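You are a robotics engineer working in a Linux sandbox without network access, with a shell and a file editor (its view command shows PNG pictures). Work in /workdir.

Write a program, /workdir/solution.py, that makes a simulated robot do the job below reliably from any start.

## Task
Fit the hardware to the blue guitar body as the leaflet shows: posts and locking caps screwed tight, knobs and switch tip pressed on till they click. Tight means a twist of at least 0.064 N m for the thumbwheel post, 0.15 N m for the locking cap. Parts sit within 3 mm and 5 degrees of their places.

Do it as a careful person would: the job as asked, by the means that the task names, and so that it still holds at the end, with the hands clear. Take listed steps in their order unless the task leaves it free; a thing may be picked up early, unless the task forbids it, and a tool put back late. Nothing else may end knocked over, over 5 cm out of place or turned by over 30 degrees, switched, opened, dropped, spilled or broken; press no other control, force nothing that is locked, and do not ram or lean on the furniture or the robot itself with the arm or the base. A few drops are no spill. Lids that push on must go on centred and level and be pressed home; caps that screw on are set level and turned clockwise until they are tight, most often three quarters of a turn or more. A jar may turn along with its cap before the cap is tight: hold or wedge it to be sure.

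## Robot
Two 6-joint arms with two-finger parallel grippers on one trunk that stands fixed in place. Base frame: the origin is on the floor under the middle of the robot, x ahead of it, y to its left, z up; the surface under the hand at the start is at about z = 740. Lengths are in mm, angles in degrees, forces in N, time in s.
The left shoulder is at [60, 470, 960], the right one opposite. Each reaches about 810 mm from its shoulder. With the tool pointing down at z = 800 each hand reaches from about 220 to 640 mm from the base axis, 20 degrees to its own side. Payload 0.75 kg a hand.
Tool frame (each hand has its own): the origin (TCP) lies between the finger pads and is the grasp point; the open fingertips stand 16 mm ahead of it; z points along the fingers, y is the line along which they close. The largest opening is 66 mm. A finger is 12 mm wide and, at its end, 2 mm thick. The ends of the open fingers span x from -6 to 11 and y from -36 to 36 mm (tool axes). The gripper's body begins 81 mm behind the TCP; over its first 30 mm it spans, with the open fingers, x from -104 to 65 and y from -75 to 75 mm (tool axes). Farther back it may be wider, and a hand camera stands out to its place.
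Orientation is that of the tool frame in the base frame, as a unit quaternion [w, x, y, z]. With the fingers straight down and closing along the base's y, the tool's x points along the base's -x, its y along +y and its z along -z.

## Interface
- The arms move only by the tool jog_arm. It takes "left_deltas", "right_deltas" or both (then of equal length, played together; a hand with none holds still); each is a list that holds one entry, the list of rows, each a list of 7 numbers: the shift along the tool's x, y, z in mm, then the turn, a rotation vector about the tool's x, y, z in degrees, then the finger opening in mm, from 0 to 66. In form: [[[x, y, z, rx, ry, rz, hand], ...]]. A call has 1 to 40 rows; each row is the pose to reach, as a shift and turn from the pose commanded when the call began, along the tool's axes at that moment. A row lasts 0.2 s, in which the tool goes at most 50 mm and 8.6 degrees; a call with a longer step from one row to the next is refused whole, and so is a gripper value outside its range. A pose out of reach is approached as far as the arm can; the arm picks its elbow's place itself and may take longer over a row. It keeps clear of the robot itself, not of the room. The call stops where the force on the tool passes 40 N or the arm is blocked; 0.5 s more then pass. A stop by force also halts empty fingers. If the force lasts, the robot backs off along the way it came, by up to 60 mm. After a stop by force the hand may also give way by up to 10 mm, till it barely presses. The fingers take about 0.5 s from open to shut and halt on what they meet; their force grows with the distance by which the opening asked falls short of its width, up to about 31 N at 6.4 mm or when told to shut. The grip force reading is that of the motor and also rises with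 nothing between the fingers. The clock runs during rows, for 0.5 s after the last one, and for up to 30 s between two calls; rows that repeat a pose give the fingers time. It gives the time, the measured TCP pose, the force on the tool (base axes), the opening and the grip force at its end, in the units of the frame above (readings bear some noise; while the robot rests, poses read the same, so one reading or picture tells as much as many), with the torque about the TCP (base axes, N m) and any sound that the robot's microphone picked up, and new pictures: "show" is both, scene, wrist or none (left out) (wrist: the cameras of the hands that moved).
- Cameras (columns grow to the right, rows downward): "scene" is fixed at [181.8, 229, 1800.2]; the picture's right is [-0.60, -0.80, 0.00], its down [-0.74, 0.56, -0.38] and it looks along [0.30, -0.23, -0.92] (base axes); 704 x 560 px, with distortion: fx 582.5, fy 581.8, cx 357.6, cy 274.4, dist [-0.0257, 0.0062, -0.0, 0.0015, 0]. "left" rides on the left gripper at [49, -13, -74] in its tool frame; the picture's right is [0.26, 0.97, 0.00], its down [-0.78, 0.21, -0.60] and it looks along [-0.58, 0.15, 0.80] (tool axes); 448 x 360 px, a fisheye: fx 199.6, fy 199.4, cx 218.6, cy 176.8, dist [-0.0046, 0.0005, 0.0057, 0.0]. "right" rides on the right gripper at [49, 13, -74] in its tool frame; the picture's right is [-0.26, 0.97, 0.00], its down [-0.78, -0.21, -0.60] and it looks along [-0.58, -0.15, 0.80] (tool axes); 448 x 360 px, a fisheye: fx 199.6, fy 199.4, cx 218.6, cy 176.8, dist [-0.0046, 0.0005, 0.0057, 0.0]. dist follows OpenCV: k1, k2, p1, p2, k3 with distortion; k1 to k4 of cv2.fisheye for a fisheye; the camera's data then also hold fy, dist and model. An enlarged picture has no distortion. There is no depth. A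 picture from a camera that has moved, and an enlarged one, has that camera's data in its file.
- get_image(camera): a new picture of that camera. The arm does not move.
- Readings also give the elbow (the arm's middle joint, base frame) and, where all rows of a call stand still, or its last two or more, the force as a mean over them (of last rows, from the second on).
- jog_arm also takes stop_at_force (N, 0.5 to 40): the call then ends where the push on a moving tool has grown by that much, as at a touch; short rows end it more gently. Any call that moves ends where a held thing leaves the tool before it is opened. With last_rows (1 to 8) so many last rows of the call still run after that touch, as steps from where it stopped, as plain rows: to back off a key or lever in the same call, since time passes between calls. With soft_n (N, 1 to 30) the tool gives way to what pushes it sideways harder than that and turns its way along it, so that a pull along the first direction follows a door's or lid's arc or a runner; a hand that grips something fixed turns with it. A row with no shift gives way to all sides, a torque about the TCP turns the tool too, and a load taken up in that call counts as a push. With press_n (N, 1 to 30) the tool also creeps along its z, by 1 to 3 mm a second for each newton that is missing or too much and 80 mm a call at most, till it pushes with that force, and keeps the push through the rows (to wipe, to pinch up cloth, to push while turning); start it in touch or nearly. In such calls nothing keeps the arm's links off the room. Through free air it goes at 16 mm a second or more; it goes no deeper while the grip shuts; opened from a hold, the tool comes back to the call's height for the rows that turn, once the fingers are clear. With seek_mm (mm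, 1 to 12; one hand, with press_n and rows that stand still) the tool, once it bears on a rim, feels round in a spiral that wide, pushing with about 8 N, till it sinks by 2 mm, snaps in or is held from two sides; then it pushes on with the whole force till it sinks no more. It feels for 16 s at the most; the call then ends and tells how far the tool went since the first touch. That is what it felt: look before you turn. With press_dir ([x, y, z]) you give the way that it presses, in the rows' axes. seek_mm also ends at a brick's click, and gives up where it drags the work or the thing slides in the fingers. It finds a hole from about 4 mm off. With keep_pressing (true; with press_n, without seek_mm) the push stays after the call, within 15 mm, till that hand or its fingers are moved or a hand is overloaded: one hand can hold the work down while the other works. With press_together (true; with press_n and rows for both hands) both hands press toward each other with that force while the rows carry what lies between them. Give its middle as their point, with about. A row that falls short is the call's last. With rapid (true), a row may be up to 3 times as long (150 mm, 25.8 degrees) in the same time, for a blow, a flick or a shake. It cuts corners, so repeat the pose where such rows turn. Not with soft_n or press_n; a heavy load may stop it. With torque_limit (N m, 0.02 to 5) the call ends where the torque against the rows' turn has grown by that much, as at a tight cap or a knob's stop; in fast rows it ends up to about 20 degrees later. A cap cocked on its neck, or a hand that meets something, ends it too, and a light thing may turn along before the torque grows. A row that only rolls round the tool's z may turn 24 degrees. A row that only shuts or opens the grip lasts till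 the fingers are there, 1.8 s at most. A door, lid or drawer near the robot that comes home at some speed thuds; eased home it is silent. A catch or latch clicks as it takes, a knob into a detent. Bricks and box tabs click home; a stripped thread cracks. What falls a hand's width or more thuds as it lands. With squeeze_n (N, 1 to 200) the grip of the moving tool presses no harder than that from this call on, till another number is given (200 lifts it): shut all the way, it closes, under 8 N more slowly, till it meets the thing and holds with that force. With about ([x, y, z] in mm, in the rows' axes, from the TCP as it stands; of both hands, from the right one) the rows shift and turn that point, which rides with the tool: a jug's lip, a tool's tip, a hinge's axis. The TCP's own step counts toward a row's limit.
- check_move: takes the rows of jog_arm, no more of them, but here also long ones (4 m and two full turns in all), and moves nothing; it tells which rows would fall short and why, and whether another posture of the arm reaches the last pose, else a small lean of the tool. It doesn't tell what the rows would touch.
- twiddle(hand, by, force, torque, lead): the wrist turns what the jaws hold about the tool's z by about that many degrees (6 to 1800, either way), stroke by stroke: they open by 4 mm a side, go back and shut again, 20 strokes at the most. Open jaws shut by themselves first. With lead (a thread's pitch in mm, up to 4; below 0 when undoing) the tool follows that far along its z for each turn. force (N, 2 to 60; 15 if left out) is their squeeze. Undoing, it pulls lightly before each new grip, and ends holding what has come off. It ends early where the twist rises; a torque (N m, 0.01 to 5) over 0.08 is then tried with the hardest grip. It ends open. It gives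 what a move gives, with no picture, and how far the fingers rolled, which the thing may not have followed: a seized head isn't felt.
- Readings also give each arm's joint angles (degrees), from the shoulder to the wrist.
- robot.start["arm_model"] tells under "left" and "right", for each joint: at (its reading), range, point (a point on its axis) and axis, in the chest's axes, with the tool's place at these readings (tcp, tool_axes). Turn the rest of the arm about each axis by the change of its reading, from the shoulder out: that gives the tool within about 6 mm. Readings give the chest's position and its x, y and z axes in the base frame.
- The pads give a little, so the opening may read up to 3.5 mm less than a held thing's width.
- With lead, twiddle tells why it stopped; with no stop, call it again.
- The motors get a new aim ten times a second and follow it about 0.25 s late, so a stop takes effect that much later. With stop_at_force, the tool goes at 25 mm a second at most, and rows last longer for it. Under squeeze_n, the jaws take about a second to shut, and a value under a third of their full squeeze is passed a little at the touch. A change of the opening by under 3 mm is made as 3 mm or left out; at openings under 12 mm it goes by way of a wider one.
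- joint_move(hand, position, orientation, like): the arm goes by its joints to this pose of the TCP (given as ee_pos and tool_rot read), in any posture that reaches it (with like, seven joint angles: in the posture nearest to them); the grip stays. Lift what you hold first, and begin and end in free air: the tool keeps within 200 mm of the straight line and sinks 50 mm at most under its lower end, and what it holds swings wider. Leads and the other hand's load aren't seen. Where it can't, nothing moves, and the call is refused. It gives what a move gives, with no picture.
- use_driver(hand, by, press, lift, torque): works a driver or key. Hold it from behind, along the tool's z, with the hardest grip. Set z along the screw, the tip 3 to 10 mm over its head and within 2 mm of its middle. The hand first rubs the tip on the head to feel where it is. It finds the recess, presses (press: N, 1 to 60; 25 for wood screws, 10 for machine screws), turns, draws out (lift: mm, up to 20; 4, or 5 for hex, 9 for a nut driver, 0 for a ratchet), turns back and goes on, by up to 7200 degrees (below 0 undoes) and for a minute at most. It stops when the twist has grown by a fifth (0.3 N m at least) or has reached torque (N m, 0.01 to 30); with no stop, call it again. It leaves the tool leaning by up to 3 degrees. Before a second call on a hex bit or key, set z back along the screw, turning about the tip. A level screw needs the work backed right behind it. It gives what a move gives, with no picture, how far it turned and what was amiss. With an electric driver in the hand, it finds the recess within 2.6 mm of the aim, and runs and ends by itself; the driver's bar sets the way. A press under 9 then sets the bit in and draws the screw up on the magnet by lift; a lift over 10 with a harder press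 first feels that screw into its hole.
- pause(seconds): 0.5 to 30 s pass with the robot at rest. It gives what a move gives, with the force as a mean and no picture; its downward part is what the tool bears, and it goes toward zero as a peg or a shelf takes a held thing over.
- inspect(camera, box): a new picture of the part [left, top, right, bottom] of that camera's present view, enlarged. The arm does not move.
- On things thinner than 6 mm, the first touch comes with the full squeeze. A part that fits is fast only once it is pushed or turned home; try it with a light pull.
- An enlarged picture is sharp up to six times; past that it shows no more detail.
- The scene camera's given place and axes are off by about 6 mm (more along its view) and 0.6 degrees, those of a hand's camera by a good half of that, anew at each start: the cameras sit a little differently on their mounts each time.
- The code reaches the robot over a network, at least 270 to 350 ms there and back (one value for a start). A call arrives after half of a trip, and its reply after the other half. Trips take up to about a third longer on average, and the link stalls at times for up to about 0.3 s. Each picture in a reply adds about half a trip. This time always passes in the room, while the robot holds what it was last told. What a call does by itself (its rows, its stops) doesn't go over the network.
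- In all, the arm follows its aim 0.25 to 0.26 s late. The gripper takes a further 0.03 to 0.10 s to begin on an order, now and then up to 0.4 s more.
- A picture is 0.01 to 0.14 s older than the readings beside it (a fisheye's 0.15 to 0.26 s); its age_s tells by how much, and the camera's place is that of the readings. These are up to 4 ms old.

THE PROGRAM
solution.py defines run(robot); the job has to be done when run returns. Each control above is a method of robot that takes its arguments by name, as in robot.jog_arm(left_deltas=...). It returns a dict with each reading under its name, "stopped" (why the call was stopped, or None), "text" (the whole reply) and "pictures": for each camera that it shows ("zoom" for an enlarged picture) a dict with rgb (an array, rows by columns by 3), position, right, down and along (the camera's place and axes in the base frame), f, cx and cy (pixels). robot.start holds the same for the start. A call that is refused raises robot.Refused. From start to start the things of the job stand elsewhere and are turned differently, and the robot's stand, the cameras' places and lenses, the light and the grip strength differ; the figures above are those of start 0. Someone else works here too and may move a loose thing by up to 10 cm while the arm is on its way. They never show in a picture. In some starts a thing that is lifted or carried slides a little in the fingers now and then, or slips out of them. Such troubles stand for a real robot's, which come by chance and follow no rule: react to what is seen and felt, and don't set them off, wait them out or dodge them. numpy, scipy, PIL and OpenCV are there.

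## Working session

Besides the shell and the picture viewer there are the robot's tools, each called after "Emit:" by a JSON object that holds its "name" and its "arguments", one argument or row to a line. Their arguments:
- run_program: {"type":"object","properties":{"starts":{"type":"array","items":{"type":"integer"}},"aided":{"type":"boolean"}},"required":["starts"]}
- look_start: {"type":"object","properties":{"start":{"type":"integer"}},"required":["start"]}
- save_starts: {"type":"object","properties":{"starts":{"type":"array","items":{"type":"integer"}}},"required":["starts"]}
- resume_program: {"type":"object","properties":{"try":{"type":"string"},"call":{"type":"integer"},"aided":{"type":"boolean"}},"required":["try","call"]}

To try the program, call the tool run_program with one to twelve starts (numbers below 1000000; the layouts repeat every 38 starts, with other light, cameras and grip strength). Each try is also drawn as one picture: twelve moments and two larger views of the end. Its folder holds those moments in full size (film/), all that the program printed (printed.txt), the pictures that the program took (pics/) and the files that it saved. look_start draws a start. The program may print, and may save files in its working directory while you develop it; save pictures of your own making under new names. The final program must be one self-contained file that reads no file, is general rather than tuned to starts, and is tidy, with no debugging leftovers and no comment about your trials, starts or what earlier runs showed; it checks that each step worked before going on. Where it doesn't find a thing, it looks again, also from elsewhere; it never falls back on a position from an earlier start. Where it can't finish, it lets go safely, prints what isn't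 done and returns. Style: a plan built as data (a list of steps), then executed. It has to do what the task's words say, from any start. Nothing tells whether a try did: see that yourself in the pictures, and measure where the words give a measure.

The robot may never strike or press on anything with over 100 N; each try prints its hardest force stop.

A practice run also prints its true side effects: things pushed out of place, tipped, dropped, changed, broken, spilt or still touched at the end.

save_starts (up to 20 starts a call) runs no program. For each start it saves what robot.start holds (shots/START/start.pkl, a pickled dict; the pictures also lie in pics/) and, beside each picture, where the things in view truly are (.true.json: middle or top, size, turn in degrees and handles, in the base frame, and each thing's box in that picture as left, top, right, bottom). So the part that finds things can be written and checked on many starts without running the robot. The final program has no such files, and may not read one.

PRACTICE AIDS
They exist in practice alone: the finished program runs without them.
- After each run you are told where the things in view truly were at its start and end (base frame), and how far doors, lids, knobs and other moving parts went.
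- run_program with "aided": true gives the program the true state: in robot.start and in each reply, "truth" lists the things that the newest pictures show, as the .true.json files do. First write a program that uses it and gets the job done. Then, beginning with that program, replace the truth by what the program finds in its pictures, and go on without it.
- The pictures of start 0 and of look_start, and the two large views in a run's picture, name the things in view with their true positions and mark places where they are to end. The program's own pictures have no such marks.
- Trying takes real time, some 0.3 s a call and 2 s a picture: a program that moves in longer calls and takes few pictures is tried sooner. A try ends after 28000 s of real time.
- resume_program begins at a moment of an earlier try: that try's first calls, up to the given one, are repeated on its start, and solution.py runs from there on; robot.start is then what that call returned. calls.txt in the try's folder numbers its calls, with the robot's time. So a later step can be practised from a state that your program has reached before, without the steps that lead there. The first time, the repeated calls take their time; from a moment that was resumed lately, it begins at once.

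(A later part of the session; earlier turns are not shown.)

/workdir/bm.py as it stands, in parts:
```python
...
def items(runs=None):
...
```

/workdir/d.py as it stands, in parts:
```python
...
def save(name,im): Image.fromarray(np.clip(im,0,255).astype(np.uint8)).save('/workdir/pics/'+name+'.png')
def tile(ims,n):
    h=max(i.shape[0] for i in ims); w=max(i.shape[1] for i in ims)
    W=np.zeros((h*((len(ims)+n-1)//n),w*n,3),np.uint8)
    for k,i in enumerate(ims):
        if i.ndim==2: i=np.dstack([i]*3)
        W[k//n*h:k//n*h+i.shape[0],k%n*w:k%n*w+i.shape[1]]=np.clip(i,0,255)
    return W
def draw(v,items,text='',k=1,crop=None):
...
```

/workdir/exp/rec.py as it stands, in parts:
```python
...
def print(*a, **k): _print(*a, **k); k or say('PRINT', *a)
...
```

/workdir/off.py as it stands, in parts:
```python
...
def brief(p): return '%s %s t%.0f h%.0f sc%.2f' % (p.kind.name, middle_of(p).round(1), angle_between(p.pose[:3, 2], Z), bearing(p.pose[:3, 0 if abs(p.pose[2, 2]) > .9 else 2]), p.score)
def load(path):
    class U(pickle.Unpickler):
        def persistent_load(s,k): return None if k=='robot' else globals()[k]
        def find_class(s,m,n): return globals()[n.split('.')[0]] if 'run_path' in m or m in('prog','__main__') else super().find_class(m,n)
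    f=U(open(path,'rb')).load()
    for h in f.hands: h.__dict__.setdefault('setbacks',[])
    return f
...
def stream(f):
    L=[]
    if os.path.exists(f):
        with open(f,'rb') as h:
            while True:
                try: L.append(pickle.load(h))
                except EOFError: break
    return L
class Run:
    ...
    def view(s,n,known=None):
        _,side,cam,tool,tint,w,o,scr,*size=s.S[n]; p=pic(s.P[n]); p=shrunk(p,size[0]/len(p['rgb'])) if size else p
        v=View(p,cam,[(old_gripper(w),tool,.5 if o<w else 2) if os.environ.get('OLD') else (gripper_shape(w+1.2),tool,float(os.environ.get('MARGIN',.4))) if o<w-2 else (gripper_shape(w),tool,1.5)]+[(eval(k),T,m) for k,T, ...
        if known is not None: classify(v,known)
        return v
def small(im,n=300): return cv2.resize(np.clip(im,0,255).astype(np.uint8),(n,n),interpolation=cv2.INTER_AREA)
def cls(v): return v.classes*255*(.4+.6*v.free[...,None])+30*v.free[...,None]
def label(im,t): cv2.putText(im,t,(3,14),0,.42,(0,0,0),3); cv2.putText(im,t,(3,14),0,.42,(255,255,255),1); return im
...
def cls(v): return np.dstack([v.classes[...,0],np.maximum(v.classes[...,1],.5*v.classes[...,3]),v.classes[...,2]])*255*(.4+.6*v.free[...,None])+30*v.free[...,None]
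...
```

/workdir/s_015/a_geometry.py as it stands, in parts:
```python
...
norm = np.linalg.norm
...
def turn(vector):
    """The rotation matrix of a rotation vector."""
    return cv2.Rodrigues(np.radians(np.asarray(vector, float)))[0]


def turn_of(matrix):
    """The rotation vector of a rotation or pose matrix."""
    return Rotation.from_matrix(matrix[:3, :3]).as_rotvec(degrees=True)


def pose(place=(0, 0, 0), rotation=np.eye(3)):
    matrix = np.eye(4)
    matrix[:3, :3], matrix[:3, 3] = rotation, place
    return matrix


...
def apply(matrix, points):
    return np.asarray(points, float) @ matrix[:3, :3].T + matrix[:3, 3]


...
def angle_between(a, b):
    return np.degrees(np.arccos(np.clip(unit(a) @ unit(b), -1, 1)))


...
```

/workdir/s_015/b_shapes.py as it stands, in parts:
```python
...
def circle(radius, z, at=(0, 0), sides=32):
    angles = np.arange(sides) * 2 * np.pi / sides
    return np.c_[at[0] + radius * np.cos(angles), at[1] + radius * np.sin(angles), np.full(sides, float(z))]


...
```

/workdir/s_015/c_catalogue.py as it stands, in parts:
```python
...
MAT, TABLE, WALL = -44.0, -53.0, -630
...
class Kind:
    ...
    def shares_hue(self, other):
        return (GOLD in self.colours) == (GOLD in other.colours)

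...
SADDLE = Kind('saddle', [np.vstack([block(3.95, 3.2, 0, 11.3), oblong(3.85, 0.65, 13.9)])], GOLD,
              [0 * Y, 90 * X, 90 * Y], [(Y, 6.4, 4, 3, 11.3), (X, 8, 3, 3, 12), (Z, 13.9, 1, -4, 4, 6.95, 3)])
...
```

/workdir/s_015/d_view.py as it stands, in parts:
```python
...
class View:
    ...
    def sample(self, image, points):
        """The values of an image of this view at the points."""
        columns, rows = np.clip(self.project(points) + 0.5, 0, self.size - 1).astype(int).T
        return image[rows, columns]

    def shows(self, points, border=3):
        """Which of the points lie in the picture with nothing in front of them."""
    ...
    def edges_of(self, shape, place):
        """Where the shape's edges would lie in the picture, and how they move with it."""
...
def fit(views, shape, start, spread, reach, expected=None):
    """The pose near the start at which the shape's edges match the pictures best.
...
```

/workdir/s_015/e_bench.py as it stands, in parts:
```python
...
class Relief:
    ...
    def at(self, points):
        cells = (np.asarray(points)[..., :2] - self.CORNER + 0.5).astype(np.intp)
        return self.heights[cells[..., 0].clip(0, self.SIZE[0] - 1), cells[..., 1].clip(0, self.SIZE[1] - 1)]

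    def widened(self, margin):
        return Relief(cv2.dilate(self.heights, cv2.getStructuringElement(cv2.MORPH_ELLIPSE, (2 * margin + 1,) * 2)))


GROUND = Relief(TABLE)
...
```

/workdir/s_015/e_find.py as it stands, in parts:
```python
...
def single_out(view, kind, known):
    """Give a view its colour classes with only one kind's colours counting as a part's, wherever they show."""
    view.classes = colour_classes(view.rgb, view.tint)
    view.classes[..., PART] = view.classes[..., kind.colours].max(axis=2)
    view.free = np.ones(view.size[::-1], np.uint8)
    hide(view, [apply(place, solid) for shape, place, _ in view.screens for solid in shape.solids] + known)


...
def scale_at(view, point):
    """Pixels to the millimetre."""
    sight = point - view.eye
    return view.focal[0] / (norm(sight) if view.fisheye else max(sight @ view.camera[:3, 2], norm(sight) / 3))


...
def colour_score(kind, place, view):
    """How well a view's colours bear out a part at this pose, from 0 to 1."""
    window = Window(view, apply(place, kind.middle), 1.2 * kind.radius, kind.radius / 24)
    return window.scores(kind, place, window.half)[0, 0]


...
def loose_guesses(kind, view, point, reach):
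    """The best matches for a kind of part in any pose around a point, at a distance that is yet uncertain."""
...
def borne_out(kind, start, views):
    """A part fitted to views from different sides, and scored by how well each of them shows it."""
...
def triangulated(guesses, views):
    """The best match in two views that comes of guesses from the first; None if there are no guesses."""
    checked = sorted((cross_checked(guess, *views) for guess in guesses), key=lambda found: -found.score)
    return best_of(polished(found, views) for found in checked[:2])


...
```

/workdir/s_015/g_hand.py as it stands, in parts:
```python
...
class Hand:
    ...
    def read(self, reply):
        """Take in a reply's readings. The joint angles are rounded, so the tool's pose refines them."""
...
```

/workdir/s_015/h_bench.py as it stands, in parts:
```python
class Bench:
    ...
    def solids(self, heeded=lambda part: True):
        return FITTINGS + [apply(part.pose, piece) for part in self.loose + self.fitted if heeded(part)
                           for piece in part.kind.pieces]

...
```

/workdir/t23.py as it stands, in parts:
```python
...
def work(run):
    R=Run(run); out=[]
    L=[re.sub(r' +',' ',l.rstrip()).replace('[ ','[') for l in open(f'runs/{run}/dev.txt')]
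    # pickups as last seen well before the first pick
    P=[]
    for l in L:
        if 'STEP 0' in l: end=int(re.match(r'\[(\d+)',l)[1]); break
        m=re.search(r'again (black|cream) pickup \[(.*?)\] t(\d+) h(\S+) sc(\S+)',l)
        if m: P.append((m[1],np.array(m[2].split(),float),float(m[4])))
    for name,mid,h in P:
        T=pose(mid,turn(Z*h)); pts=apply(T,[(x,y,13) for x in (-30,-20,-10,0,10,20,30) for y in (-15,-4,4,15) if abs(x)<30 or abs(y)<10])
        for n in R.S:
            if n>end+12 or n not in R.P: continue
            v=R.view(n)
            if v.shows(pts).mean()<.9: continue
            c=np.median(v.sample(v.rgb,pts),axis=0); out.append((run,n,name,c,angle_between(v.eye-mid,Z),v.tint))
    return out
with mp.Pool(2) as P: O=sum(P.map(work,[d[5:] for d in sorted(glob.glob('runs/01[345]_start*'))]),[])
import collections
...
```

```bash
cd /workdir && cat > t24.py <<'E'
exec(open('t23.py').read().split('with mp.Pool')[0].replace("out.append((run,n,name,c,angle_between(v.eye-mid,Z),v.tint))","""
            g=np.mgrid[-160:160:8,-420:420:8,MAT:MAT+1].reshape(3,-1).T; g=g[(GROUND.widened(30).at(g)==MAT)&(norm(g[:,:2]-mid[:2],axis=1)<120)]; g=g[v.shows(g)]
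            out.append((run,n,name,c,np.median(v.sample(v.rgb,g),axis=0) if len(g)>20 else np.full(3,np.nan)))""").replace("c=np.median(v.sample(v.rgb,pts),axis=0); ","c=np.median(v.sample(v.rgb,pts),axis=0)"))
with mp.Pool(2) as P: O=sum(P.map(work,[d[5:] for d in sorted(glob.glob('runs/01[45]_start*'))]),[])
import collections
G=collections.defaultdict(lambda:collections.defaultdict(list))
for o in O: G[o[0]][o[2]].append('%d:%d/%.0f'%(o[1],o[3][1],o[4][0]))
for r,g in G.items(): print(r,'black',*g['black'],'| cream',*g['cream'])
E
python3 t24.py; for s in 22 28; do grep -n -A14 'STEP 0' runs/015_start$s/dev.txt | cut -c1-200; done;  grep -n -A14 'STEP 0' runs/014_start6/dev.txt | cut -c1-200
```

```text
014_start0 black 36:41/90 37:41/85 58:47/nan 64:43/nan | cream 36:210/89 38:222/nan
014_start1 black 38:57/135 40:57/128 61:59/64 67:68/66 | cream 31:255/144 32:236/115
014_start10 black 32:55/106 34:50/95 41:87/115 65:105/106 74:88/107 | cream 41:231/118 42:200/102
014_start12 black 31:97/132 34:93/123 62:130/131 67:119/127 | cream 39:217/120 40:204/113
014_start13 black 39:96/113 40:98/107 61:35/80 67:42/93 | cream 31:212/103 33:232/114 34:224/111 39:233/115
014_start14 black 37:43/86 38:38/67 60:33/nan 68:46/25 | cream 33:206/104 34:178/91
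014_start18 black 37:52/126 38:48/102 60:66/132 67:77/112 | cream 32:255/151 34:251/142
014_start4 black 62:69/76 68:71/78 | cream 32:206/108 33:227/118 42:230/121
014_start6 black | cream 32:229/123 34:243/132 69:211/89
014_start7 black 40:100/116 42:95/103 62:78/80 70:86/82 | cream 32:224/114 40:224/122 41:222/121
014_start8 black 41:88/106 43:90/102 64:34/78 70:31/78 | cream 41:207/108 42:209/111
014_start9 black 36:45/103 37:50/106 56:39/70 63:38/nan | cream 31:233/113 33:242/116 36:222/107
015_start20 black 33:51/102 36:59/107 39:43/94 61:41/84 67:41/44 | cream 39:212/96 40:209/83
015_start21 black 41:91/134 42:102/136 62:55/74 67:24/43 70:221/150 | cream 32:255/140 33:252/136 41:251/138 70:242/122
015_start22 black | cream 40:255/150 41:228/118
015_start23 black 40:103/125 41:109/128 65:43/84 | cream 40:235/126 42:255/139
015_start24 black 42:88/110 43:99/110 62:79/87 | cream 34:229/122 36:236/124 37:231/124 42:228/120
015_start25 black 43:136/145 63:115/109 68:121/114 | cream 34:252/142 35:242/121 43:255/151
015_start26 black 42:109/138 65:77/80 72:91/92 | cream 33:246/133 36:234/126 42:255/142
015_start27 black | cream 31:255/148 32:255/145 40:255/151 31:141/147 33:139/143 40:120/150
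015_start28 black | cream 28:255/189 31:255/132
015_start29 black 34:43/103 40:34/81 64:21/nan 71:19/nan | cream 40:174/85 41:163/67
015_start30 black 42:114/130 43:113/116 61:36/71 66:29/42 69:223/149 | cream 32:246/132 35:255/137 42:255/135
015_start31 black 43:43/112 44:45/110 63:143/90 65:194/131 | cream 35:252/135 36:237/125 43:227/120 65:247/133
28:[62 142] STEP 0 black pickup at (0, 0) known bcckkkpppprrsssssst
29-[62 142] plan black pickup [ 63.8 384.4 -30.9] t1 h92 sc0.72 w 38.0 left final lean -36 -38 tips [ 0.91  0.   21.19] open 49.0
30-[65 155]   again black pickup [ 63.6 382.1 -30.2] t0 h92 sc0.71 [-0.14 -2.24  0.67]
31-[66 158]   settle [-0.96  0.07 -0.96] -> [-0.96  0.07 -0.96] [-0.08  0.35 -0.12] 0 calls
32-[67 160]   settle [-0.88 -0.3  -0.73] -> [-0.88 -0.3  -0.73] [-0.07  0.34  0.02] 0 calls
33-[70 164]   measure [-0.05  0.44 -0.63 -1.08 -0.36 -0.52] sc 0.73 last 0.72 y 0.68 w 37.4
34-[72 169]   measure [ 0.07 -0.05 -0.38  0.16 -0.17  0.09] sc 0.71 last 0.60 y 0.66 w 37.4
35-[73 169]   body [-0.98 -0.09 -0.72 -0.02 -0.14  0.02] sc 0.87 seen 391
36-[74 169]   mate [ 0.02 -0.06  0.   -0.   -0.    0.07] sc 1.00 seen 22
37-[77 176]   settle [-0.74 -0.49  0.76] -> [ 0.12 -0.31 -0.4 ] [ 0.03 -0.12  0.08] 2 calls
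38-[78 178]   sink 7.4 [-0.49 -1.23  2.18] -> [-1.35 -0.37 -2.56] F [-2.2, 4.6, -0.3]
39-[81 184]   lowered -16.7 [ -0.93  -0.65 -14.55] F [-3.1, 6.2, -0.4]
40-[81 184]   sinks True [  0.04  -0.5  -13.83  -0.02  -0.02  -0.04]
41-[81 184]   inserted [  0.04  -0.5  -13.83  -0.02  -0.02  -0.04] z -14.5
42-[84 191]   body [ 0.79  0.49 -0.13  0.07 -0.1   0.13] sc 0.87 seen 263
29:[51 132] STEP 0 black pickup at (0, 0) known bcckkkppprrssssssttt
30-[57 148]   study black pickup [ 0.  0. 12.] 50 -> None ['black pickup 0.40>0.17', 'cream pickup 0.61>-0.00']
31-[59 158]   study black pickup [  0. -88.  12.] 50 -> None 
32-[61 162]   study black pickup [   0. -157.  -10.] 50 -> None 
33-[66 176]   study black pickup [ 0. 70. 12.] 50 -> None 
34-[90 220]   found black pickup [189.8 340.8 -33.6] t9 h11 sc0.65
35-[91 220]   again black pickup [192.4 341.5 -34.8] t8 h12 sc0.61 [ 2.61  0.72 -1.15]
36-[96 234]   study black pickup [192.43 341.5  -34.76] 22 -> black pickup [190.7 342.4 -34.6] t8 h-168 sc0.72 ['black pickup 0.72>0.72', 'cream pickup 0.63>0.58']
37-[96 234]   hunted black pickup 1
38-[96 234] plan black pickup [190.7 342.4 -34.6] t8 h-168 sc0.72 w 38.0 left final lean -30 -38 tips [ 0.91  0.   21.19] open 49.0
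39-[98 250]   again black pickup [190.7 341.8 -33.9] t9 h-168 sc0.77 [-0.06 -0.61  0.71]
40-[99 252]   settle [ 0.18  0.75 -0.59] -> [ 0.18  0.75 -0.59] [0.02 0.02 0.31] 0 calls
41-[100 254]   settle [-0.06  0.42  0.19] -> [-0.06  0.42  0.19] [ 0.04 -0.06  0.28] 0 calls
42-[103 257]   measure [-0.07 -0.42  0.14 -0.27  0.21  0.11] sc 0.68 last 0.67 y 0.05 w 37.2
43-[105 262]   measure [ 0.23 -0.04  0.03 -0.21  0.67 -0.02] sc 0.72 last 0.71 y -0.04 w 37.2
27:[60 142] STEP 0 black pickup at (0, 0) known bcckkkppprrsssssstt
28-[67 159]   study black pickup [ 0.  0. 12.] 50 -> None ['black pickup 0.43>0.17', 'cream pickup 0.66>0.13']
29-[71 175]   study black pickup [  0. -88.  12.] 50 -> None ['black pickup 0.46>-0.04', 'cream pickup 0.46>0.25']
30-[73 186]   study black pickup [   0. -157.  -10.] 50 -> None 
31-[77 197]   study black pickup [ 0. 70. 12.] 50 -> None 
32-[99 241]   found black pickup [ 73.9 405.2 -31. ] t0 h142 sc0.73
33-[100 241]   again black pickup [ 74.  405.3 -30.8] t0 h142 sc0.74 [0.08 0.08 0.17]
34-[105 262]   study black pickup [ 74.   405.29 -30.78] 22 -> black pickup [ 77.3 404.8 -29.3] t1 h142 sc0.73 ['black pickup 0.77>0.73', 'cream pickup 0.70>0.57']
35-[105 262]   hunted black pickup 1
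36-[105 262] plan black pickup [ 77.3 404.8 -29.3] t1 h142 sc0.73 w 38.0 left via black pickup [-122.  210.  -31.] t0 h180 sc0.73 lean 16 15 tips [-1.29  0.   15.17] open 44.0
37-[107 272]   again black pickup [ 76.1 404.  -28.5] t1 h142 sc0.71 [-1.19 -0.8   0.8 ]
38-[109 276]   settle [-0.72 -0.51  0.17] -> [-0.72 -0.51  0.17] [-0.15  0.17  0.  ] 0 calls
39-[112 280]   measure [-0.24 -0.5   0.17 -0.41 -0.05  0.01] sc 0.56 last 0.20 y -0.09 w 37.3
40-[115 288]   sink 3.5 [-121.87  209.71  -42.8 ] -> [-122.05  209.11  -42.9 ] F [1.5, -3.0, 0.7]
41-[117 290]   again black pickup [-122.   208.8  -30.7] t1 h-180 sc0.64 [ 0.05 -0.23 -0.89]
```

```bash
cd /workdir && awk '/STEP 12/,/STEP 13/' runs/015_start24/dev.txt | cut -c1-200 | head -90
```

```text
[703 1632] STEP 12 saddle at (-26.25, 44) known cckkkttt
[707 1642]   study saddle [ 0. 70. 12.] 50 -> None 
[716 1664]   study saddle [ -16.17 -259.72  -24.48] 22 -> None 
[720 1675]   study saddle [ 0.  0. 12.] 50 -> None ['saddle 0.49>0.12', 'locking cap 0.47>-0.06', 'switch tip 0.52>0.20']
[724 1690]   study saddle [  0. -88.  12.] 50 -> None ['saddle 0.46>0.25', 'locking cap 0.38>0.22', 'switch tip 0.48>0.22']
[728 1705]   study saddle [   0. -157.  -10.] 50 -> None ['saddle 0.50>0.22', 'locking cap 0.29>0.19', 'switch tip 0.38>0.18']
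[741 1738]   study saddle [-95.57 239.14 -37.05] 22 -> None ['saddle 0.50>0.43', 'locking cap 0.14>0.17', 'switch tip 0.28>0.26']
[745 1752]   study saddle [-96.08 247.85 -35.08] 22 -> saddle [-96.6 241.2 -36.1] t1 h54 sc0.81 ['saddle 0.82>0.81', 'locking cap 0.30>0.24', 'switch tip 0.56>0.52']
[745 1752]   hunted saddle 1
[745 1752] plan saddle [-96.6 241.2 -36.1] t1 h54 sc0.81 w 6.4 left final lean -22 -23 tips [0.   0.   7.15] open 17.4
[747 1762]   again saddle [-96.2 242.7 -36.2] t1 h54 sc0.74 [ 0.43  1.5  -0.12]
[748 1764]   settle [-1.13 -0.02 -1.42] -> [-1.13 -0.02 -1.42] [ 0.07  0.36 -0.15] 0 calls
[749 1766]   settle [-0.39  0.25 -0.19] -> [-0.39  0.25 -0.19] [0.07 0.16 0.06] 0 calls
[752 1769]   measure [-1.15 -0.41  1.39 -0.21 -4.18  0.2 ] sc 0.70 last 0.72 y 0.08 w 5.1
[754 1779]   measure [-0.35  0.22  2.87  0.61  4.53 -0.4 ] sc 0.57 last 0.68 y 0.35 w 5.1
[755 1779]   body [-1.82 -0.13  0.08 -0.32  0.01 -0.04] sc 0.79 seen 184
[756 1779]   mate [-0.56 -0.56 -0.05 -1.04 -0.    0.34] sc 0.71 seen 539
[761 1790]   settle [-1.58 -0.56  1.87] -> [-0.03 -0.14 -0.49] [-0.01 -0.24 -0.04] 4 calls
[762 1792]   sink 10.0 [-28.03  37.41  21.67] -> [-29.54  38.81  14.82] F [1.6, -0.9, 1.4]
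[763 1792]   measure 18.0 [-0.51 -0.01 -0.72  0.01 -3.61  0.16] sc 0.80 last 0.64 y 0.35 w 5.1
[764 1792]   mate [ 0.46  0.1  -0.07 -0.12 -0.15  0.1 ] sc 0.69 seen 351
[769 1802]   settle [-3.05 -4.18 -0.69] -> [ 0.14 -0.14  0.38] [-0.33 -0.4  -0.32] 4 calls
[770 1804]   sink 8.2 [-27.57  43.15  21.64] -> [-28.79  44.74  15.28] F [-2.7, 4.0, -0.2]
[771 1806]   lowered 14.0 [-27.76  43.61  15.03] F [0.3, -1.1, 1.9]
[771 1806]   sinks True [ 0.45 -0.27 -2.93  0.04 -0.22 -0.26]
[771 1806]   inserted [ 0.86 -0.13 -3.   -0.08 -0.36 -0.15] z 15.0
[774 1814]   body [-0.68  0.43 -0.29 -0.05 -0.19  0.36] sc 0.78 seen 299
[775 1814]   sighted left slant 44 bearing 103 dist 135
[777 1818]   body [-0.6   0.92 -0.37 -0.09  0.06  0.4 ] sc 0.71 seen 297
[778 1818]   sighted left slant 64 bearing 74 dist 133
[781 1829]   body [-0.37 -0.59 -0.03  0.09 -0.2   0.08] sc 0.80 seen 199
[782 1829]   sighted right slant 52 bearing -104 dist 134
[782 1829] PRINT saddle at (-26.25, 44): it is not on its place; looking again
[784 1832]   body [-0.48 -0.49  0.    0.18 -0.18  0.07] sc 0.79 seen 227
[785 1832]   sighted right slant 52 bearing -104 dist 134
[787 1837]   body [-0.62 -0.91 -0.57  0.07 -0.29  0.11] sc 0.75 seen 302
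[788 1837]   sighted right slant 63 bearing -150 dist 129
[791 1848]   body [-0.69  1.01 -1.18  0.15  0.19  0.04] sc 0.93 seen 258
[792 1848]   sighted left slant 21 bearing 78 dist 135
[796 1859]   study saddle [-26.25  44.    24.95] 35 -> None ['saddle 0.50>0.31', 'locking cap 0.36>0.36', 'switch tip 0.47>0.33']
[804 1888]   study saddle [ 0.  0. 12.] 50 -> None ['saddle 0.49>0.31', 'locking cap 0.44>0.30', 'switch tip 0.47>0.35']
[806 1902]   study saddle [ 0. 70. 12.] 50 -> None 
[815 1920]   hunted saddle 0
[821 1933]   study saddle [ 0. 70. 12.] 50 -> switch tip [-30.5  44.   21.6] t50 h150 sc0.50 ['saddle 0.44>0.48', 'locking cap 0.44>0.40', 'switch tip 0.58>0.50']
[827 1953]   study saddle [ 0.  0. 12.] 50 -> None 
[830 1966]   study saddle [  0. -88.  12.] 50 -> None 
[834 1978]   study saddle [   0. -157.  -10.] 50 -> None ['saddle 0.49>0.33', 'locking cap 0.39>0.20', 'switch tip 0.54>0.39']
[884 2089]   hunted saddle 0
[891 2108]   study saddle [-30.52  43.99  21.61] 22 -> None ['saddle 0.63>0.46', 'locking cap 0.34>0.18', 'switch tip 0.51>0.37']
[893 2117]   study saddle [ 0. 70. 12.] 50 -> None 
[901 2142]   study saddle [ 0.  0. 12.] 50 -> None 
[903 2146]   study saddle [  0. -88.  12.] 50 -> None 
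[906 2157]   study saddle [   0. -157.  -10.] 50 -> None 
[923 2197]   study saddle [ -16.48 -307.58  -26.8 ] 22 -> None 
[941 2238]   study saddle [-126.36  252.77  -35.61] 22 -> None 
[949 2257]   found knob [  27.9 -318.9  -35.5] t0 h1 sc0.74
[952 2261]   found locking cap [ -52.4 -372.6  -38.1] t0 h-1 sc0.80
[953 2261]   found knob [-160.7 -336.4  -35.5] t0 h4 sc0.75
[957 2272]   found tailpiece [  96.1 -359.8  -37.6] t0 h0 sc0.68
[958 2272]   again tailpiece [  96.6 -360.3  -37.5] t0 h0 sc0.76 [ 0.47 -0.5   0.14]
[971 2306]   found knob [  78.4 -425.6  -35.5] t0 h4 sc0.76
[973 2312]   hunted saddle 0
[973 2312] PRINT FAILED 12 no saddle is to be seen
[973 2312] STEP 13 tailpiece at (0, 92) known cckkkttt
```

```bash
cd /workdir && python3 - <<'E'
from off import *
R=Run('015_start24'); ims=[]
for n in (752,754,756,763,764,775,778,782,785,788,792,794):
    if n not in R.S: print('no',n); continue
    v=R.view(n); k=400/len(v.rgb); im=cv2.resize(v.rgb,None,fx=k,fy=k,interpolation=cv2.INTER_CUBIC).copy()
    fs=[f for f in R.F if f[0]==n]
    if n in (752,754,763):
        for u in v.edges_of(SADDLE.shape,max(fs,key=lambda f:f[5][1])[5][0] if n!=763 else fs[-1][5][0]).pixels: cv2.circle(im,tuple(np.round((u+.5)*k-.5).astype(int)),1,(0,255,0),-1)
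    ims.append(label(im,str(n)))
save('a',tile(ims,4))
L=stream('runs/015_start24/log.pkl')
for n,name,k,r in L:
    if n in (752,754,763,764,775,778,792,972): print(n,[(t['centre'],t['tilt'],t['yaw']) for t in r.get('truth',[]) if 'saddle' in t['name'] and (t['centre'][0]<521 or t['centre'][2]>815)])
E
```

```text
752 [([447.0, 237.0, 781.0], 2, -36.0)]
754 [([505.0, 40.0, 833.0], 5, 91.0)]
763 [([514.0, 34.0, 818.0], 2, 90.0)]
764 [([514.0, 34.0, 818.0], 2, 90.0)]
775 [([513.0, 38.0, 814.0], 50, 90.0)]
778 [([513.0, 38.0, 814.0], 50, 90.0)]
792 [([513.0, 38.0, 814.0], 50, 90.0)]
972 [([513.0, 38.0, 814.0], 50, 90.0)]
```

View /workdir/pics/a.png

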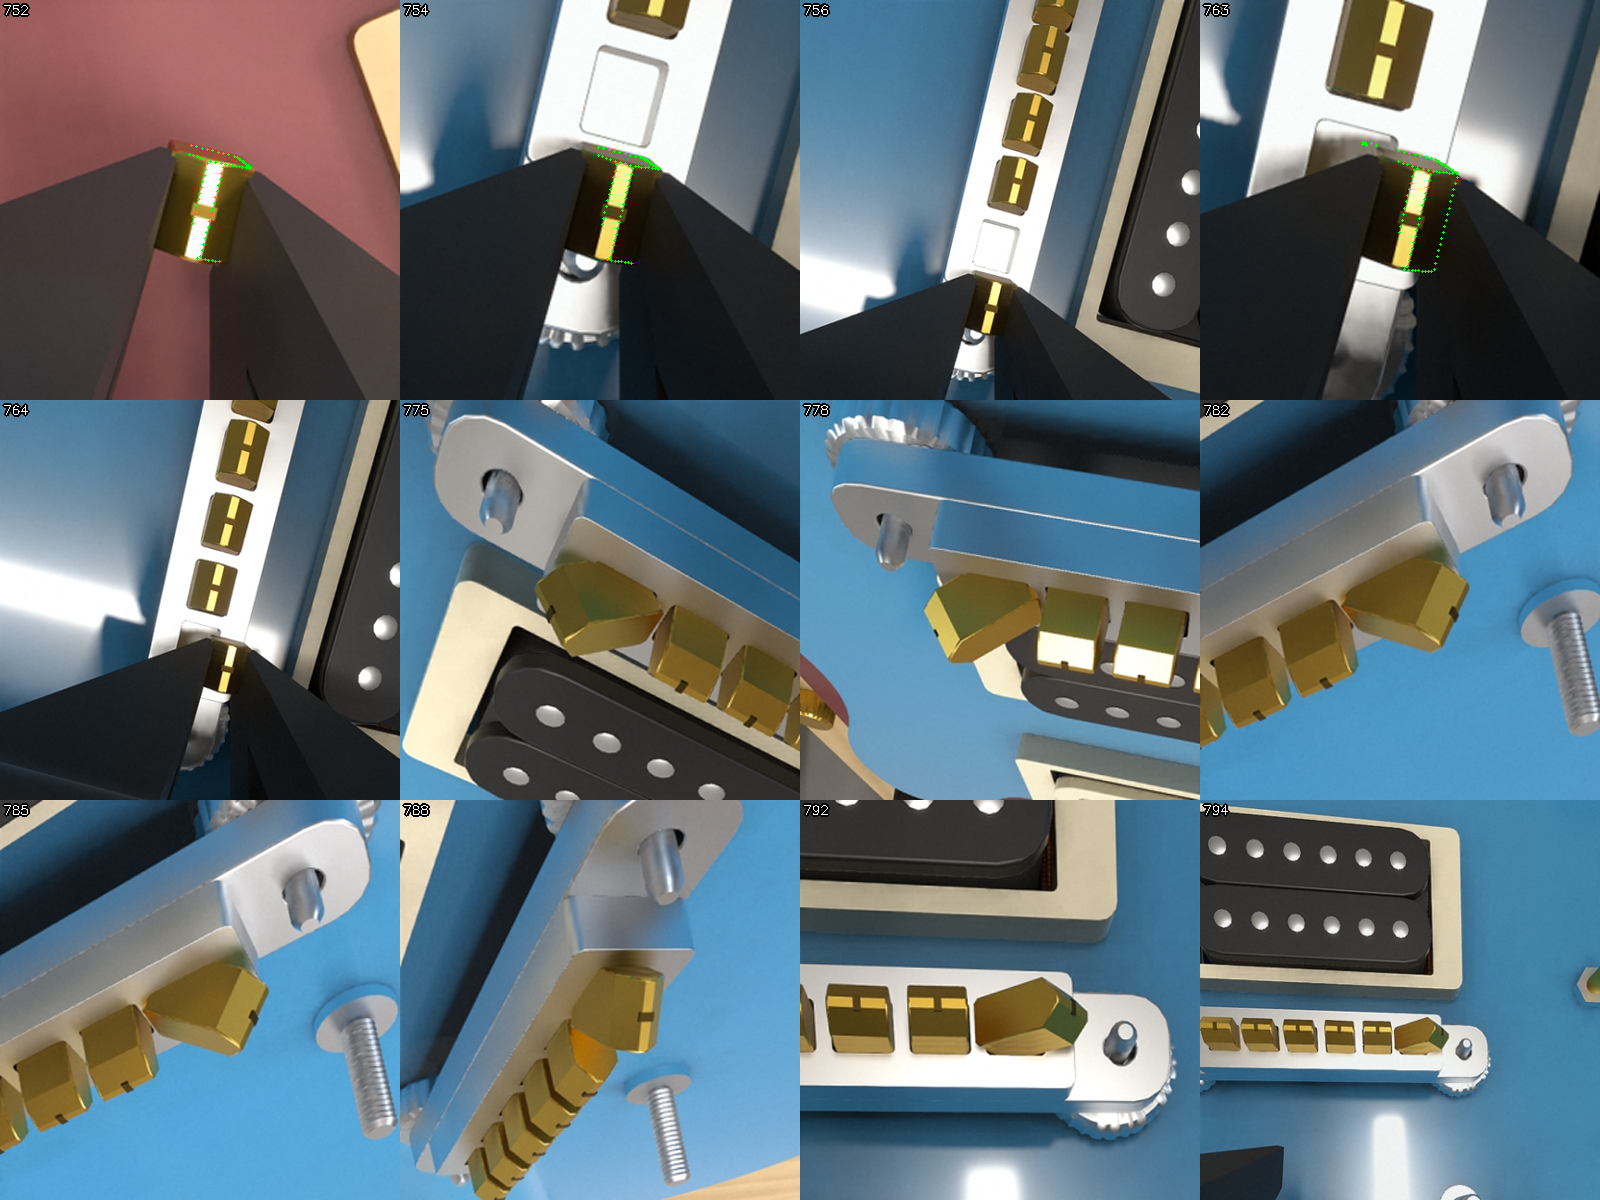

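```bash
cd /workdir && cat > t25.py <<'E'
from off import *
R=Run('015_start24'); f=load(glob.glob('runs/015_start24/state_*_12.pkl')[0])
PL={p[0]:p for p in stream('runs/015_start24/places.pkl')}
def V(n):
    v=R.view(n)
    if n in PL: v.camera=PL[n][2]
    single_out(v,SADDLE,f.bench.solids(lambda p:SADDLE.shares_hue(p.kind))); return v
guess=pose((-29.3,44,21.5),turn(Y*-50))@pose(-SADDLE.middle); ims=[]
for ns in ((775,778,782),(785,788,792),(794,796),(819,821),(889,891)):
    vs=[V(n) for n in ns]; r=fit(vs,SADDLE.shape,guess,[2,2,2,8,8,8],10); b=borne_out(SADDLE,guess,vs)
    print(ns,'joint',round(r.score,2),apply(r.pose,SADDLE.middle),turn_of(r.pose),'borne',brief(b),'colour',[round(float(colour_score(SADDLE,b.pose,v)),2) for v in vs],'edges',[round(fit([v],SADDLE.shape,b.pose,[1,1,1,2,2,2],2*scale_at(v,b.pose[:3,3])).score,2) for v in vs])
    t=time.time(); g=loose_guesses(SADDLE,vs[0],np.array([-26.25,44,22.]),12); print('    guesses',[brief(x) for x in g[:3]]); print('    tri',brief(triangulated(g,vs[:2])),'%.1f s'%(time.time()-t))
    ims+=[small(draw(vs[0],[(SADDLE.shape,b.pose)],str(ns),2)),small(cls(vs[0]))]
save('a',tile(ims,4))
E
python3 t25.py
```

```text
(775, 778, 782) joint 0.62 [-28.9   44.17  21.6 ] [ -0.63 -49.96   0.04] borne saddle [-28.9  44.2  21.6] t50 h179 sc0.35 colour [0.0, 0.12, 0.14] edges [np.float64(0.62), np.float64(0.83), np.float64(0.77)]
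    guesses []Traceback (most recent call last):
  File "/workdir/t25.py", line 12, in <module>
    t=time.time(); g=loose_guesses(SADDLE,vs[0],np.array([-26.25,44,22.]),12); print('    guesses',[brief(x) for x in g[:3]]); print('    tri',brief(triangulated(g,vs[:2])),'%.1f s'%(time.time()-t))
                                                                                                                                               ~~~~~^^^^^^^^^^^^^^^^^^^^^^^^
  File "/workdir/off.py", line 3, in brief
    def brief(p): return '%s %s t%.0f h%.0f sc%.2f' % (p.kind.name, middle_of(p).round(1), angle_between(p.pose[:3, 2], Z), bearing(p.pose[:3, 0 if abs(p.pose[2, 2]) > .9 else 2]), p.score)
                                                       ^^^^^^
AttributeError: 'NoneType' object has no attribute 'kind'
```

View /workdir/pics/a.png

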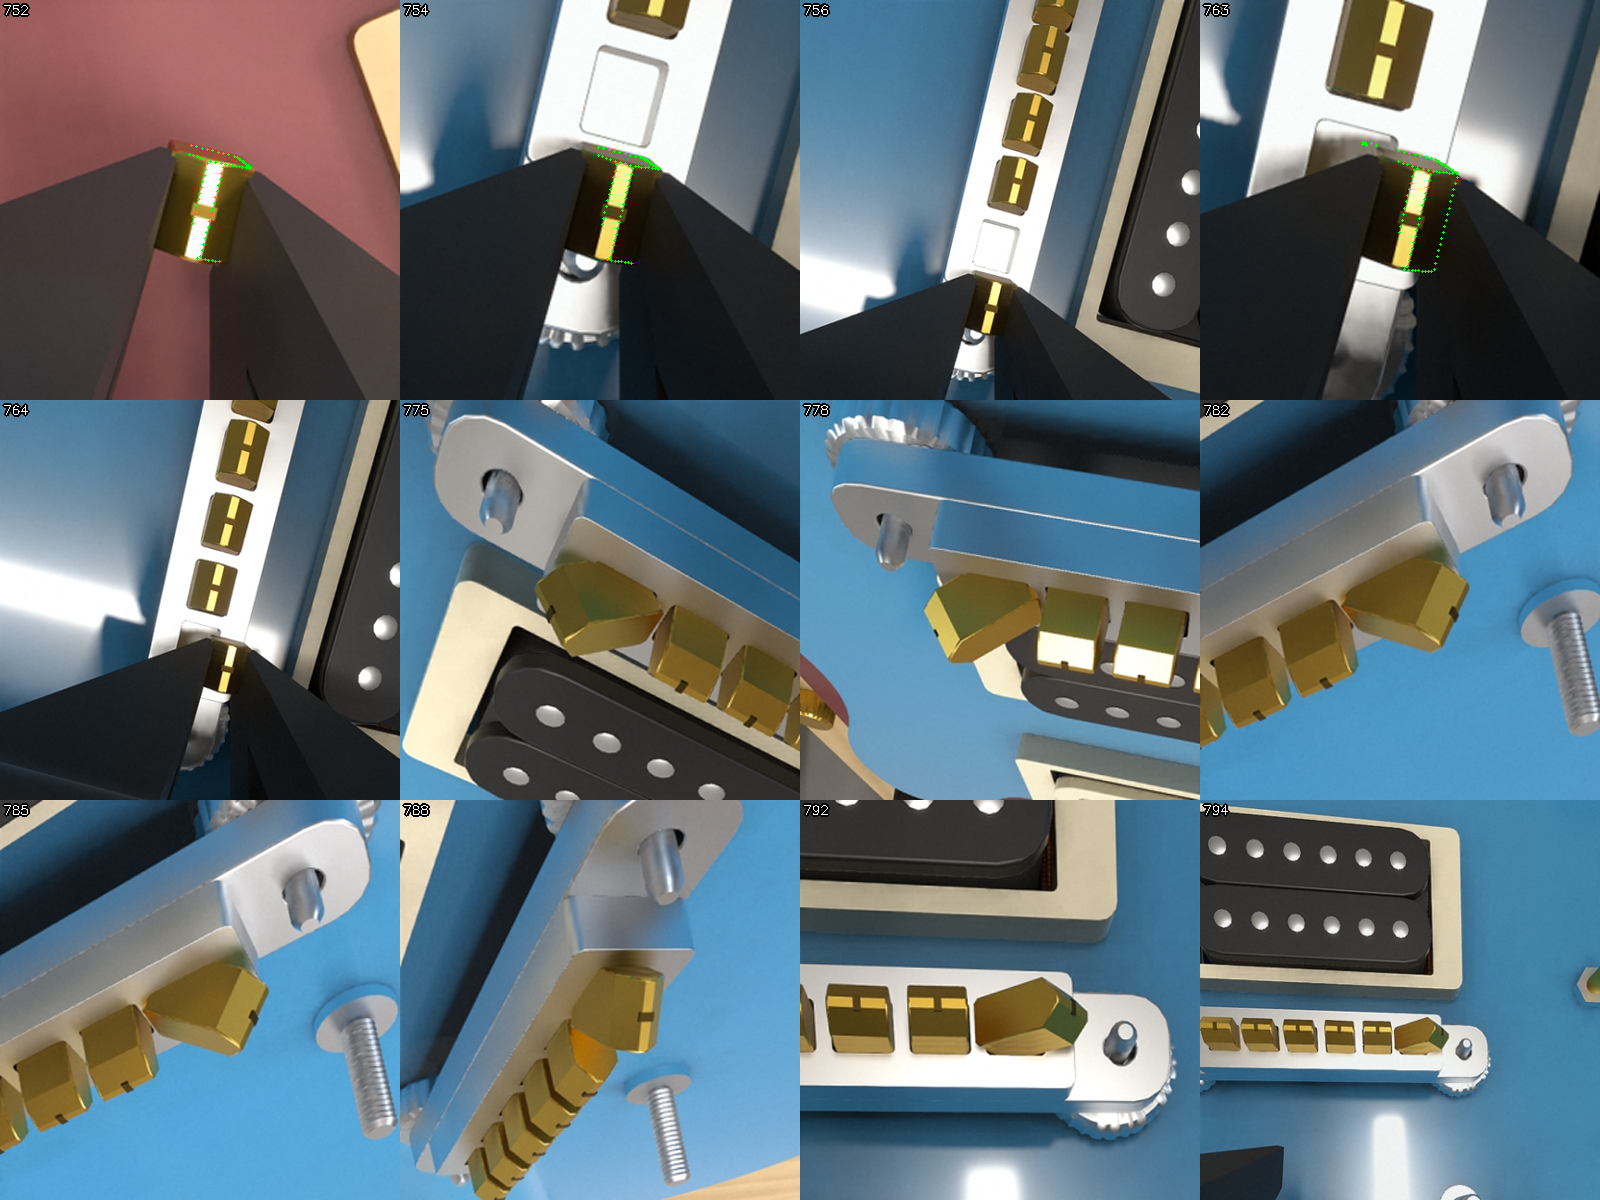

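```bash
cd /workdir && wc -l s/*.py && cat s/e_bench.py
```

```text
    97 s/a_geometry.py
    97 s/b_shapes.py
   142 s/c_catalogue.py
   139 s/d_view.py
   121 s/e_bench.py
   297 s/e_find.py
   127 s/f_kinematics.py
   268 s/g_hand.py
    79 s/h_bench.py
   226 s/i_plan.py
   232 s/j_look.py
   518 s/k_work.py
  2343 total


# --------------------------------------------------------------------- bench

class Relief:
    """Heights over the bench, on a grid of millimetres."""

    CORNER, SIZE = np.array([-380, -640]), (860, 1260)

    def __init__(self, heights):
        self.heights = np.array(np.broadcast_to(heights, self.SIZE), np.float32)

    def add(self, points, top=None, convex=True):
        """Raise the cells under a solid to its top."""
        cells = np.round(points[:, 1::-1] - self.CORNER[::-1]).astype(np.int32)
        low, high = np.maximum(cells.min(axis=0), 0), np.maximum(cells.max(axis=0) + 1, 0)
        patch = self.heights[low[1]:high[1], low[0]:high[0]]
        if patch.size:
            mask = np.zeros(patch.shape, np.uint8)
            cv2.fillPoly(mask, [(cv2.convexHull(cells) if convex else cells) - low], 1)
            np.maximum(patch, points[:, 2].max() if top is None else top, out=patch, where=mask > 0)

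    def at(self, points):
        cells = (np.asarray(points)[..., :2] - self.CORNER + 0.5).astype(np.intp)
        return self.heights[cells[..., 0].clip(0, self.SIZE[0] - 1), cells[..., 1].clip(0, self.SIZE[1] - 1)]

    def widened(self, margin):
        return Relief(cv2.dilate(self.heights, cv2.getStructuringElement(cv2.MORPH_ELLIPSE, (2 * margin + 1,) * 2)))


GROUND = Relief(TABLE)
for solid in [MAT_BOARD, NECK_POCKET] + RACKS:
    GROUND.add(solid)
GROUND.add(OUTLINE, 0, convex=False)
GROUND_CORE = Relief(-Relief(-GROUND.heights).widened(3).heights)
BODY_AREA = Relief(np.where(GROUND.heights > -20, 0, TABLE)).widened(3)
BODY_FACE = Relief(np.where(GROUND.heights == 0, 0, 1))
for at in CAVITIES:
    BODY_FACE.add(oblong(35.5, 19.5, 1, at))
BODY_FACE = BODY_FACE.widened(3)
SCATTER = 1.5 * np.array([X, -X, Y, -Y])
TABLE_TOP = oblong(275, 560, TABLE, (55, -10))
LEAFLET = np.array([(x, y, TABLE + z) for x, z in ((0, 0), (145, 260), (170, 0)) for y in (-212, 212)])
LEAFLET_SHAPE = Shape([LEAFLET], spacing=100)
FITTINGS = ([lathe((7, 0), (7, 2), at=at, sides=12) for at in BUSHINGS + STUDS + POTS]
            + [lathe((3, 0), (3, 22.6), at=at, sides=8) for at in STUDS]
            + [lathe((3, 0), (3, 15.4), at=at, sides=8) for at in POTS]
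            + [lathe((16, 0), (16, 1), at=SWITCH), lathe((7, 0), (7, 4), at=SWITCH), lathe((2, 0), (2, 15), at=SWITCH)])


def colour_classes(rgb, tint):
    """How far each pixel belongs to each colour class. The mat and the table share one tint."""
    red, green, blue = cv2.split(cv2.GaussianBlur(rgb.astype(np.float32), (0, 0), 0.8) + 10)
    cool = np.log(blue / red) - tint - 0.1 * ramp(red, 160, 265)
    grey = ramp(cool, 0.08, 0.24) * ramp(np.log(blue / red), 0.45, 0.25)
    yellow = ramp(cool, -0.05, -0.2) * ramp(np.log(blue / green), -0.35, -0.6) * ramp(red, 55, 80)
    pale = ramp(np.log(green * green / red / blue), 0.25, 0.33) * ramp(green, 120, 150) * ramp(blue / red, 1.2, 1)
    glare = 0.7 * ramp(green, 225, 245) * ramp(blue, 185, 205)
    gold = np.maximum.reduce([ramp(cool, -0.25, -0.45) * ramp(red, 55, 80), yellow, pale, glare])
    dark = np.maximum(grey * ramp(green, 160, 125), ramp(np.maximum(red, blue), 60, 45))
    classes = [gold, grey * ramp(green, 115, 150), dark, grey * ramp(green, 35, 80), np.maximum(gold, grey)]
    return np.dstack(classes).astype(np.float32)


def tint_of(views):
    """The ratio of blue to red in which a camera shows the mat."""
    points = np.mgrid[-160:160:8, -420:420:8, MAT:MAT + 1].reshape(3, -1).T
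    points = points[GROUND.widened(30).at(points) == MAT]
    colours = np.vstack([view.sample(view.rgb, points[view.shows(points)]) for view in views]) + 10.0
    return np.median(np.log(colours[:, 2] / colours[:, 0]))


def best_match(scores, spots, weights, headings):
    """The pose at which a pattern of weighted spots collects most from scores(points) on the table."""
    step, half = 3, 250
    cells = np.mgrid[-half:half, -half:half].transpose(1, 2, 0) * step
    image = scores(cells).astype(np.float32)
    reach = int(norm(spots, axis=1).max() / step) + 1
    results = []
    for heading in headings:
        pattern = np.zeros((2 * reach + 1,) * 2, np.float32)
        np.add.at(pattern, tuple((np.round(spots @ turn(Z * heading)[:2, :2].T / step).astype(int) + reach).T), weights)
        _, score, _, (column, row) = cv2.minMaxLoc(cv2.filter2D(image, -1, pattern, borderType=cv2.BORDER_CONSTANT))
        results.append((score / abs(weights).sum(), heading, *cells[row, column]))
    score, heading, x, y = max(results)
    return pose((x, y, 0), turn(Z * heading)), score


def find_body(view):
    """The rough pose of the blue body in a picture, and how well it matches."""
    def scores(cells):
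        points = np.c_[cells.reshape(-1, 2), np.zeros(cells.size // 2)]
        colours = view.sample(view.rgb, points)
        return ((2 * blueness(colours) - 1) * (colours.max(axis=1) > 70) * view.shows(points)).reshape(cells.shape[:2])
    spots = np.mgrid[-150:150:3, -210:210:3].reshape(2, -1).T
    spots = spots[GROUND.at(spots) == 0]
    return best_match(scores, spots, np.ones(len(spots)), range(-12, 13, 4))


def blueness(rgb):
    rgb = rgb.astype(np.float32)
    return np.clip((rgb[..., 2] - rgb[..., 0] - 8) / (rgb[..., 2] + 20) * 5, 0, 1)


def find_leaflet(views):
    """The leaflet's pose: where the bare table ends behind the mat."""
    def scores(cells):
        points = np.c_[cells.reshape(-1, 2), np.full(cells.size // 2, TABLE)]
        behind = np.flatnonzero((points[:, 0] > 172) & (points[:, 0] < 420) & (abs(points[:, 1]) < 420))
        bare, paper = np.zeros((2, len(points)))
        for view in views:
            shown = behind[view.shows(points[behind]) & (GROUND.at(view.on_level(view.project(points[behind]), 0)) < 0)]
            red, green, blue = view.sample(view.rgb, points[shown]).T + 10.0
            cool = np.log(blue / red) - view.tint
            bare[shown] += (abs(cool - 0.05) < 0.15) & (green > 100)
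            paper[shown] += (cool > 0.25) & (green > 100)
        return np.where(bare > 0.3 * paper, -1, np.sign(paper)).reshape(cells.shape[:2])
    spots = np.mgrid[-18:60:3, -234:235:3].reshape(2, -1).T
    inside = (spots[:, 0] >= 0) & (abs(spots[:, 1]) <= 210)
    rim = (spots[:, 0] < 18) | (abs(spots[:, 1]) > 186)
    return best_match(scores, spots[rim], np.where(inside, 1.0, -1.0)[rim], np.arange(-21, 22, 1.5))
```

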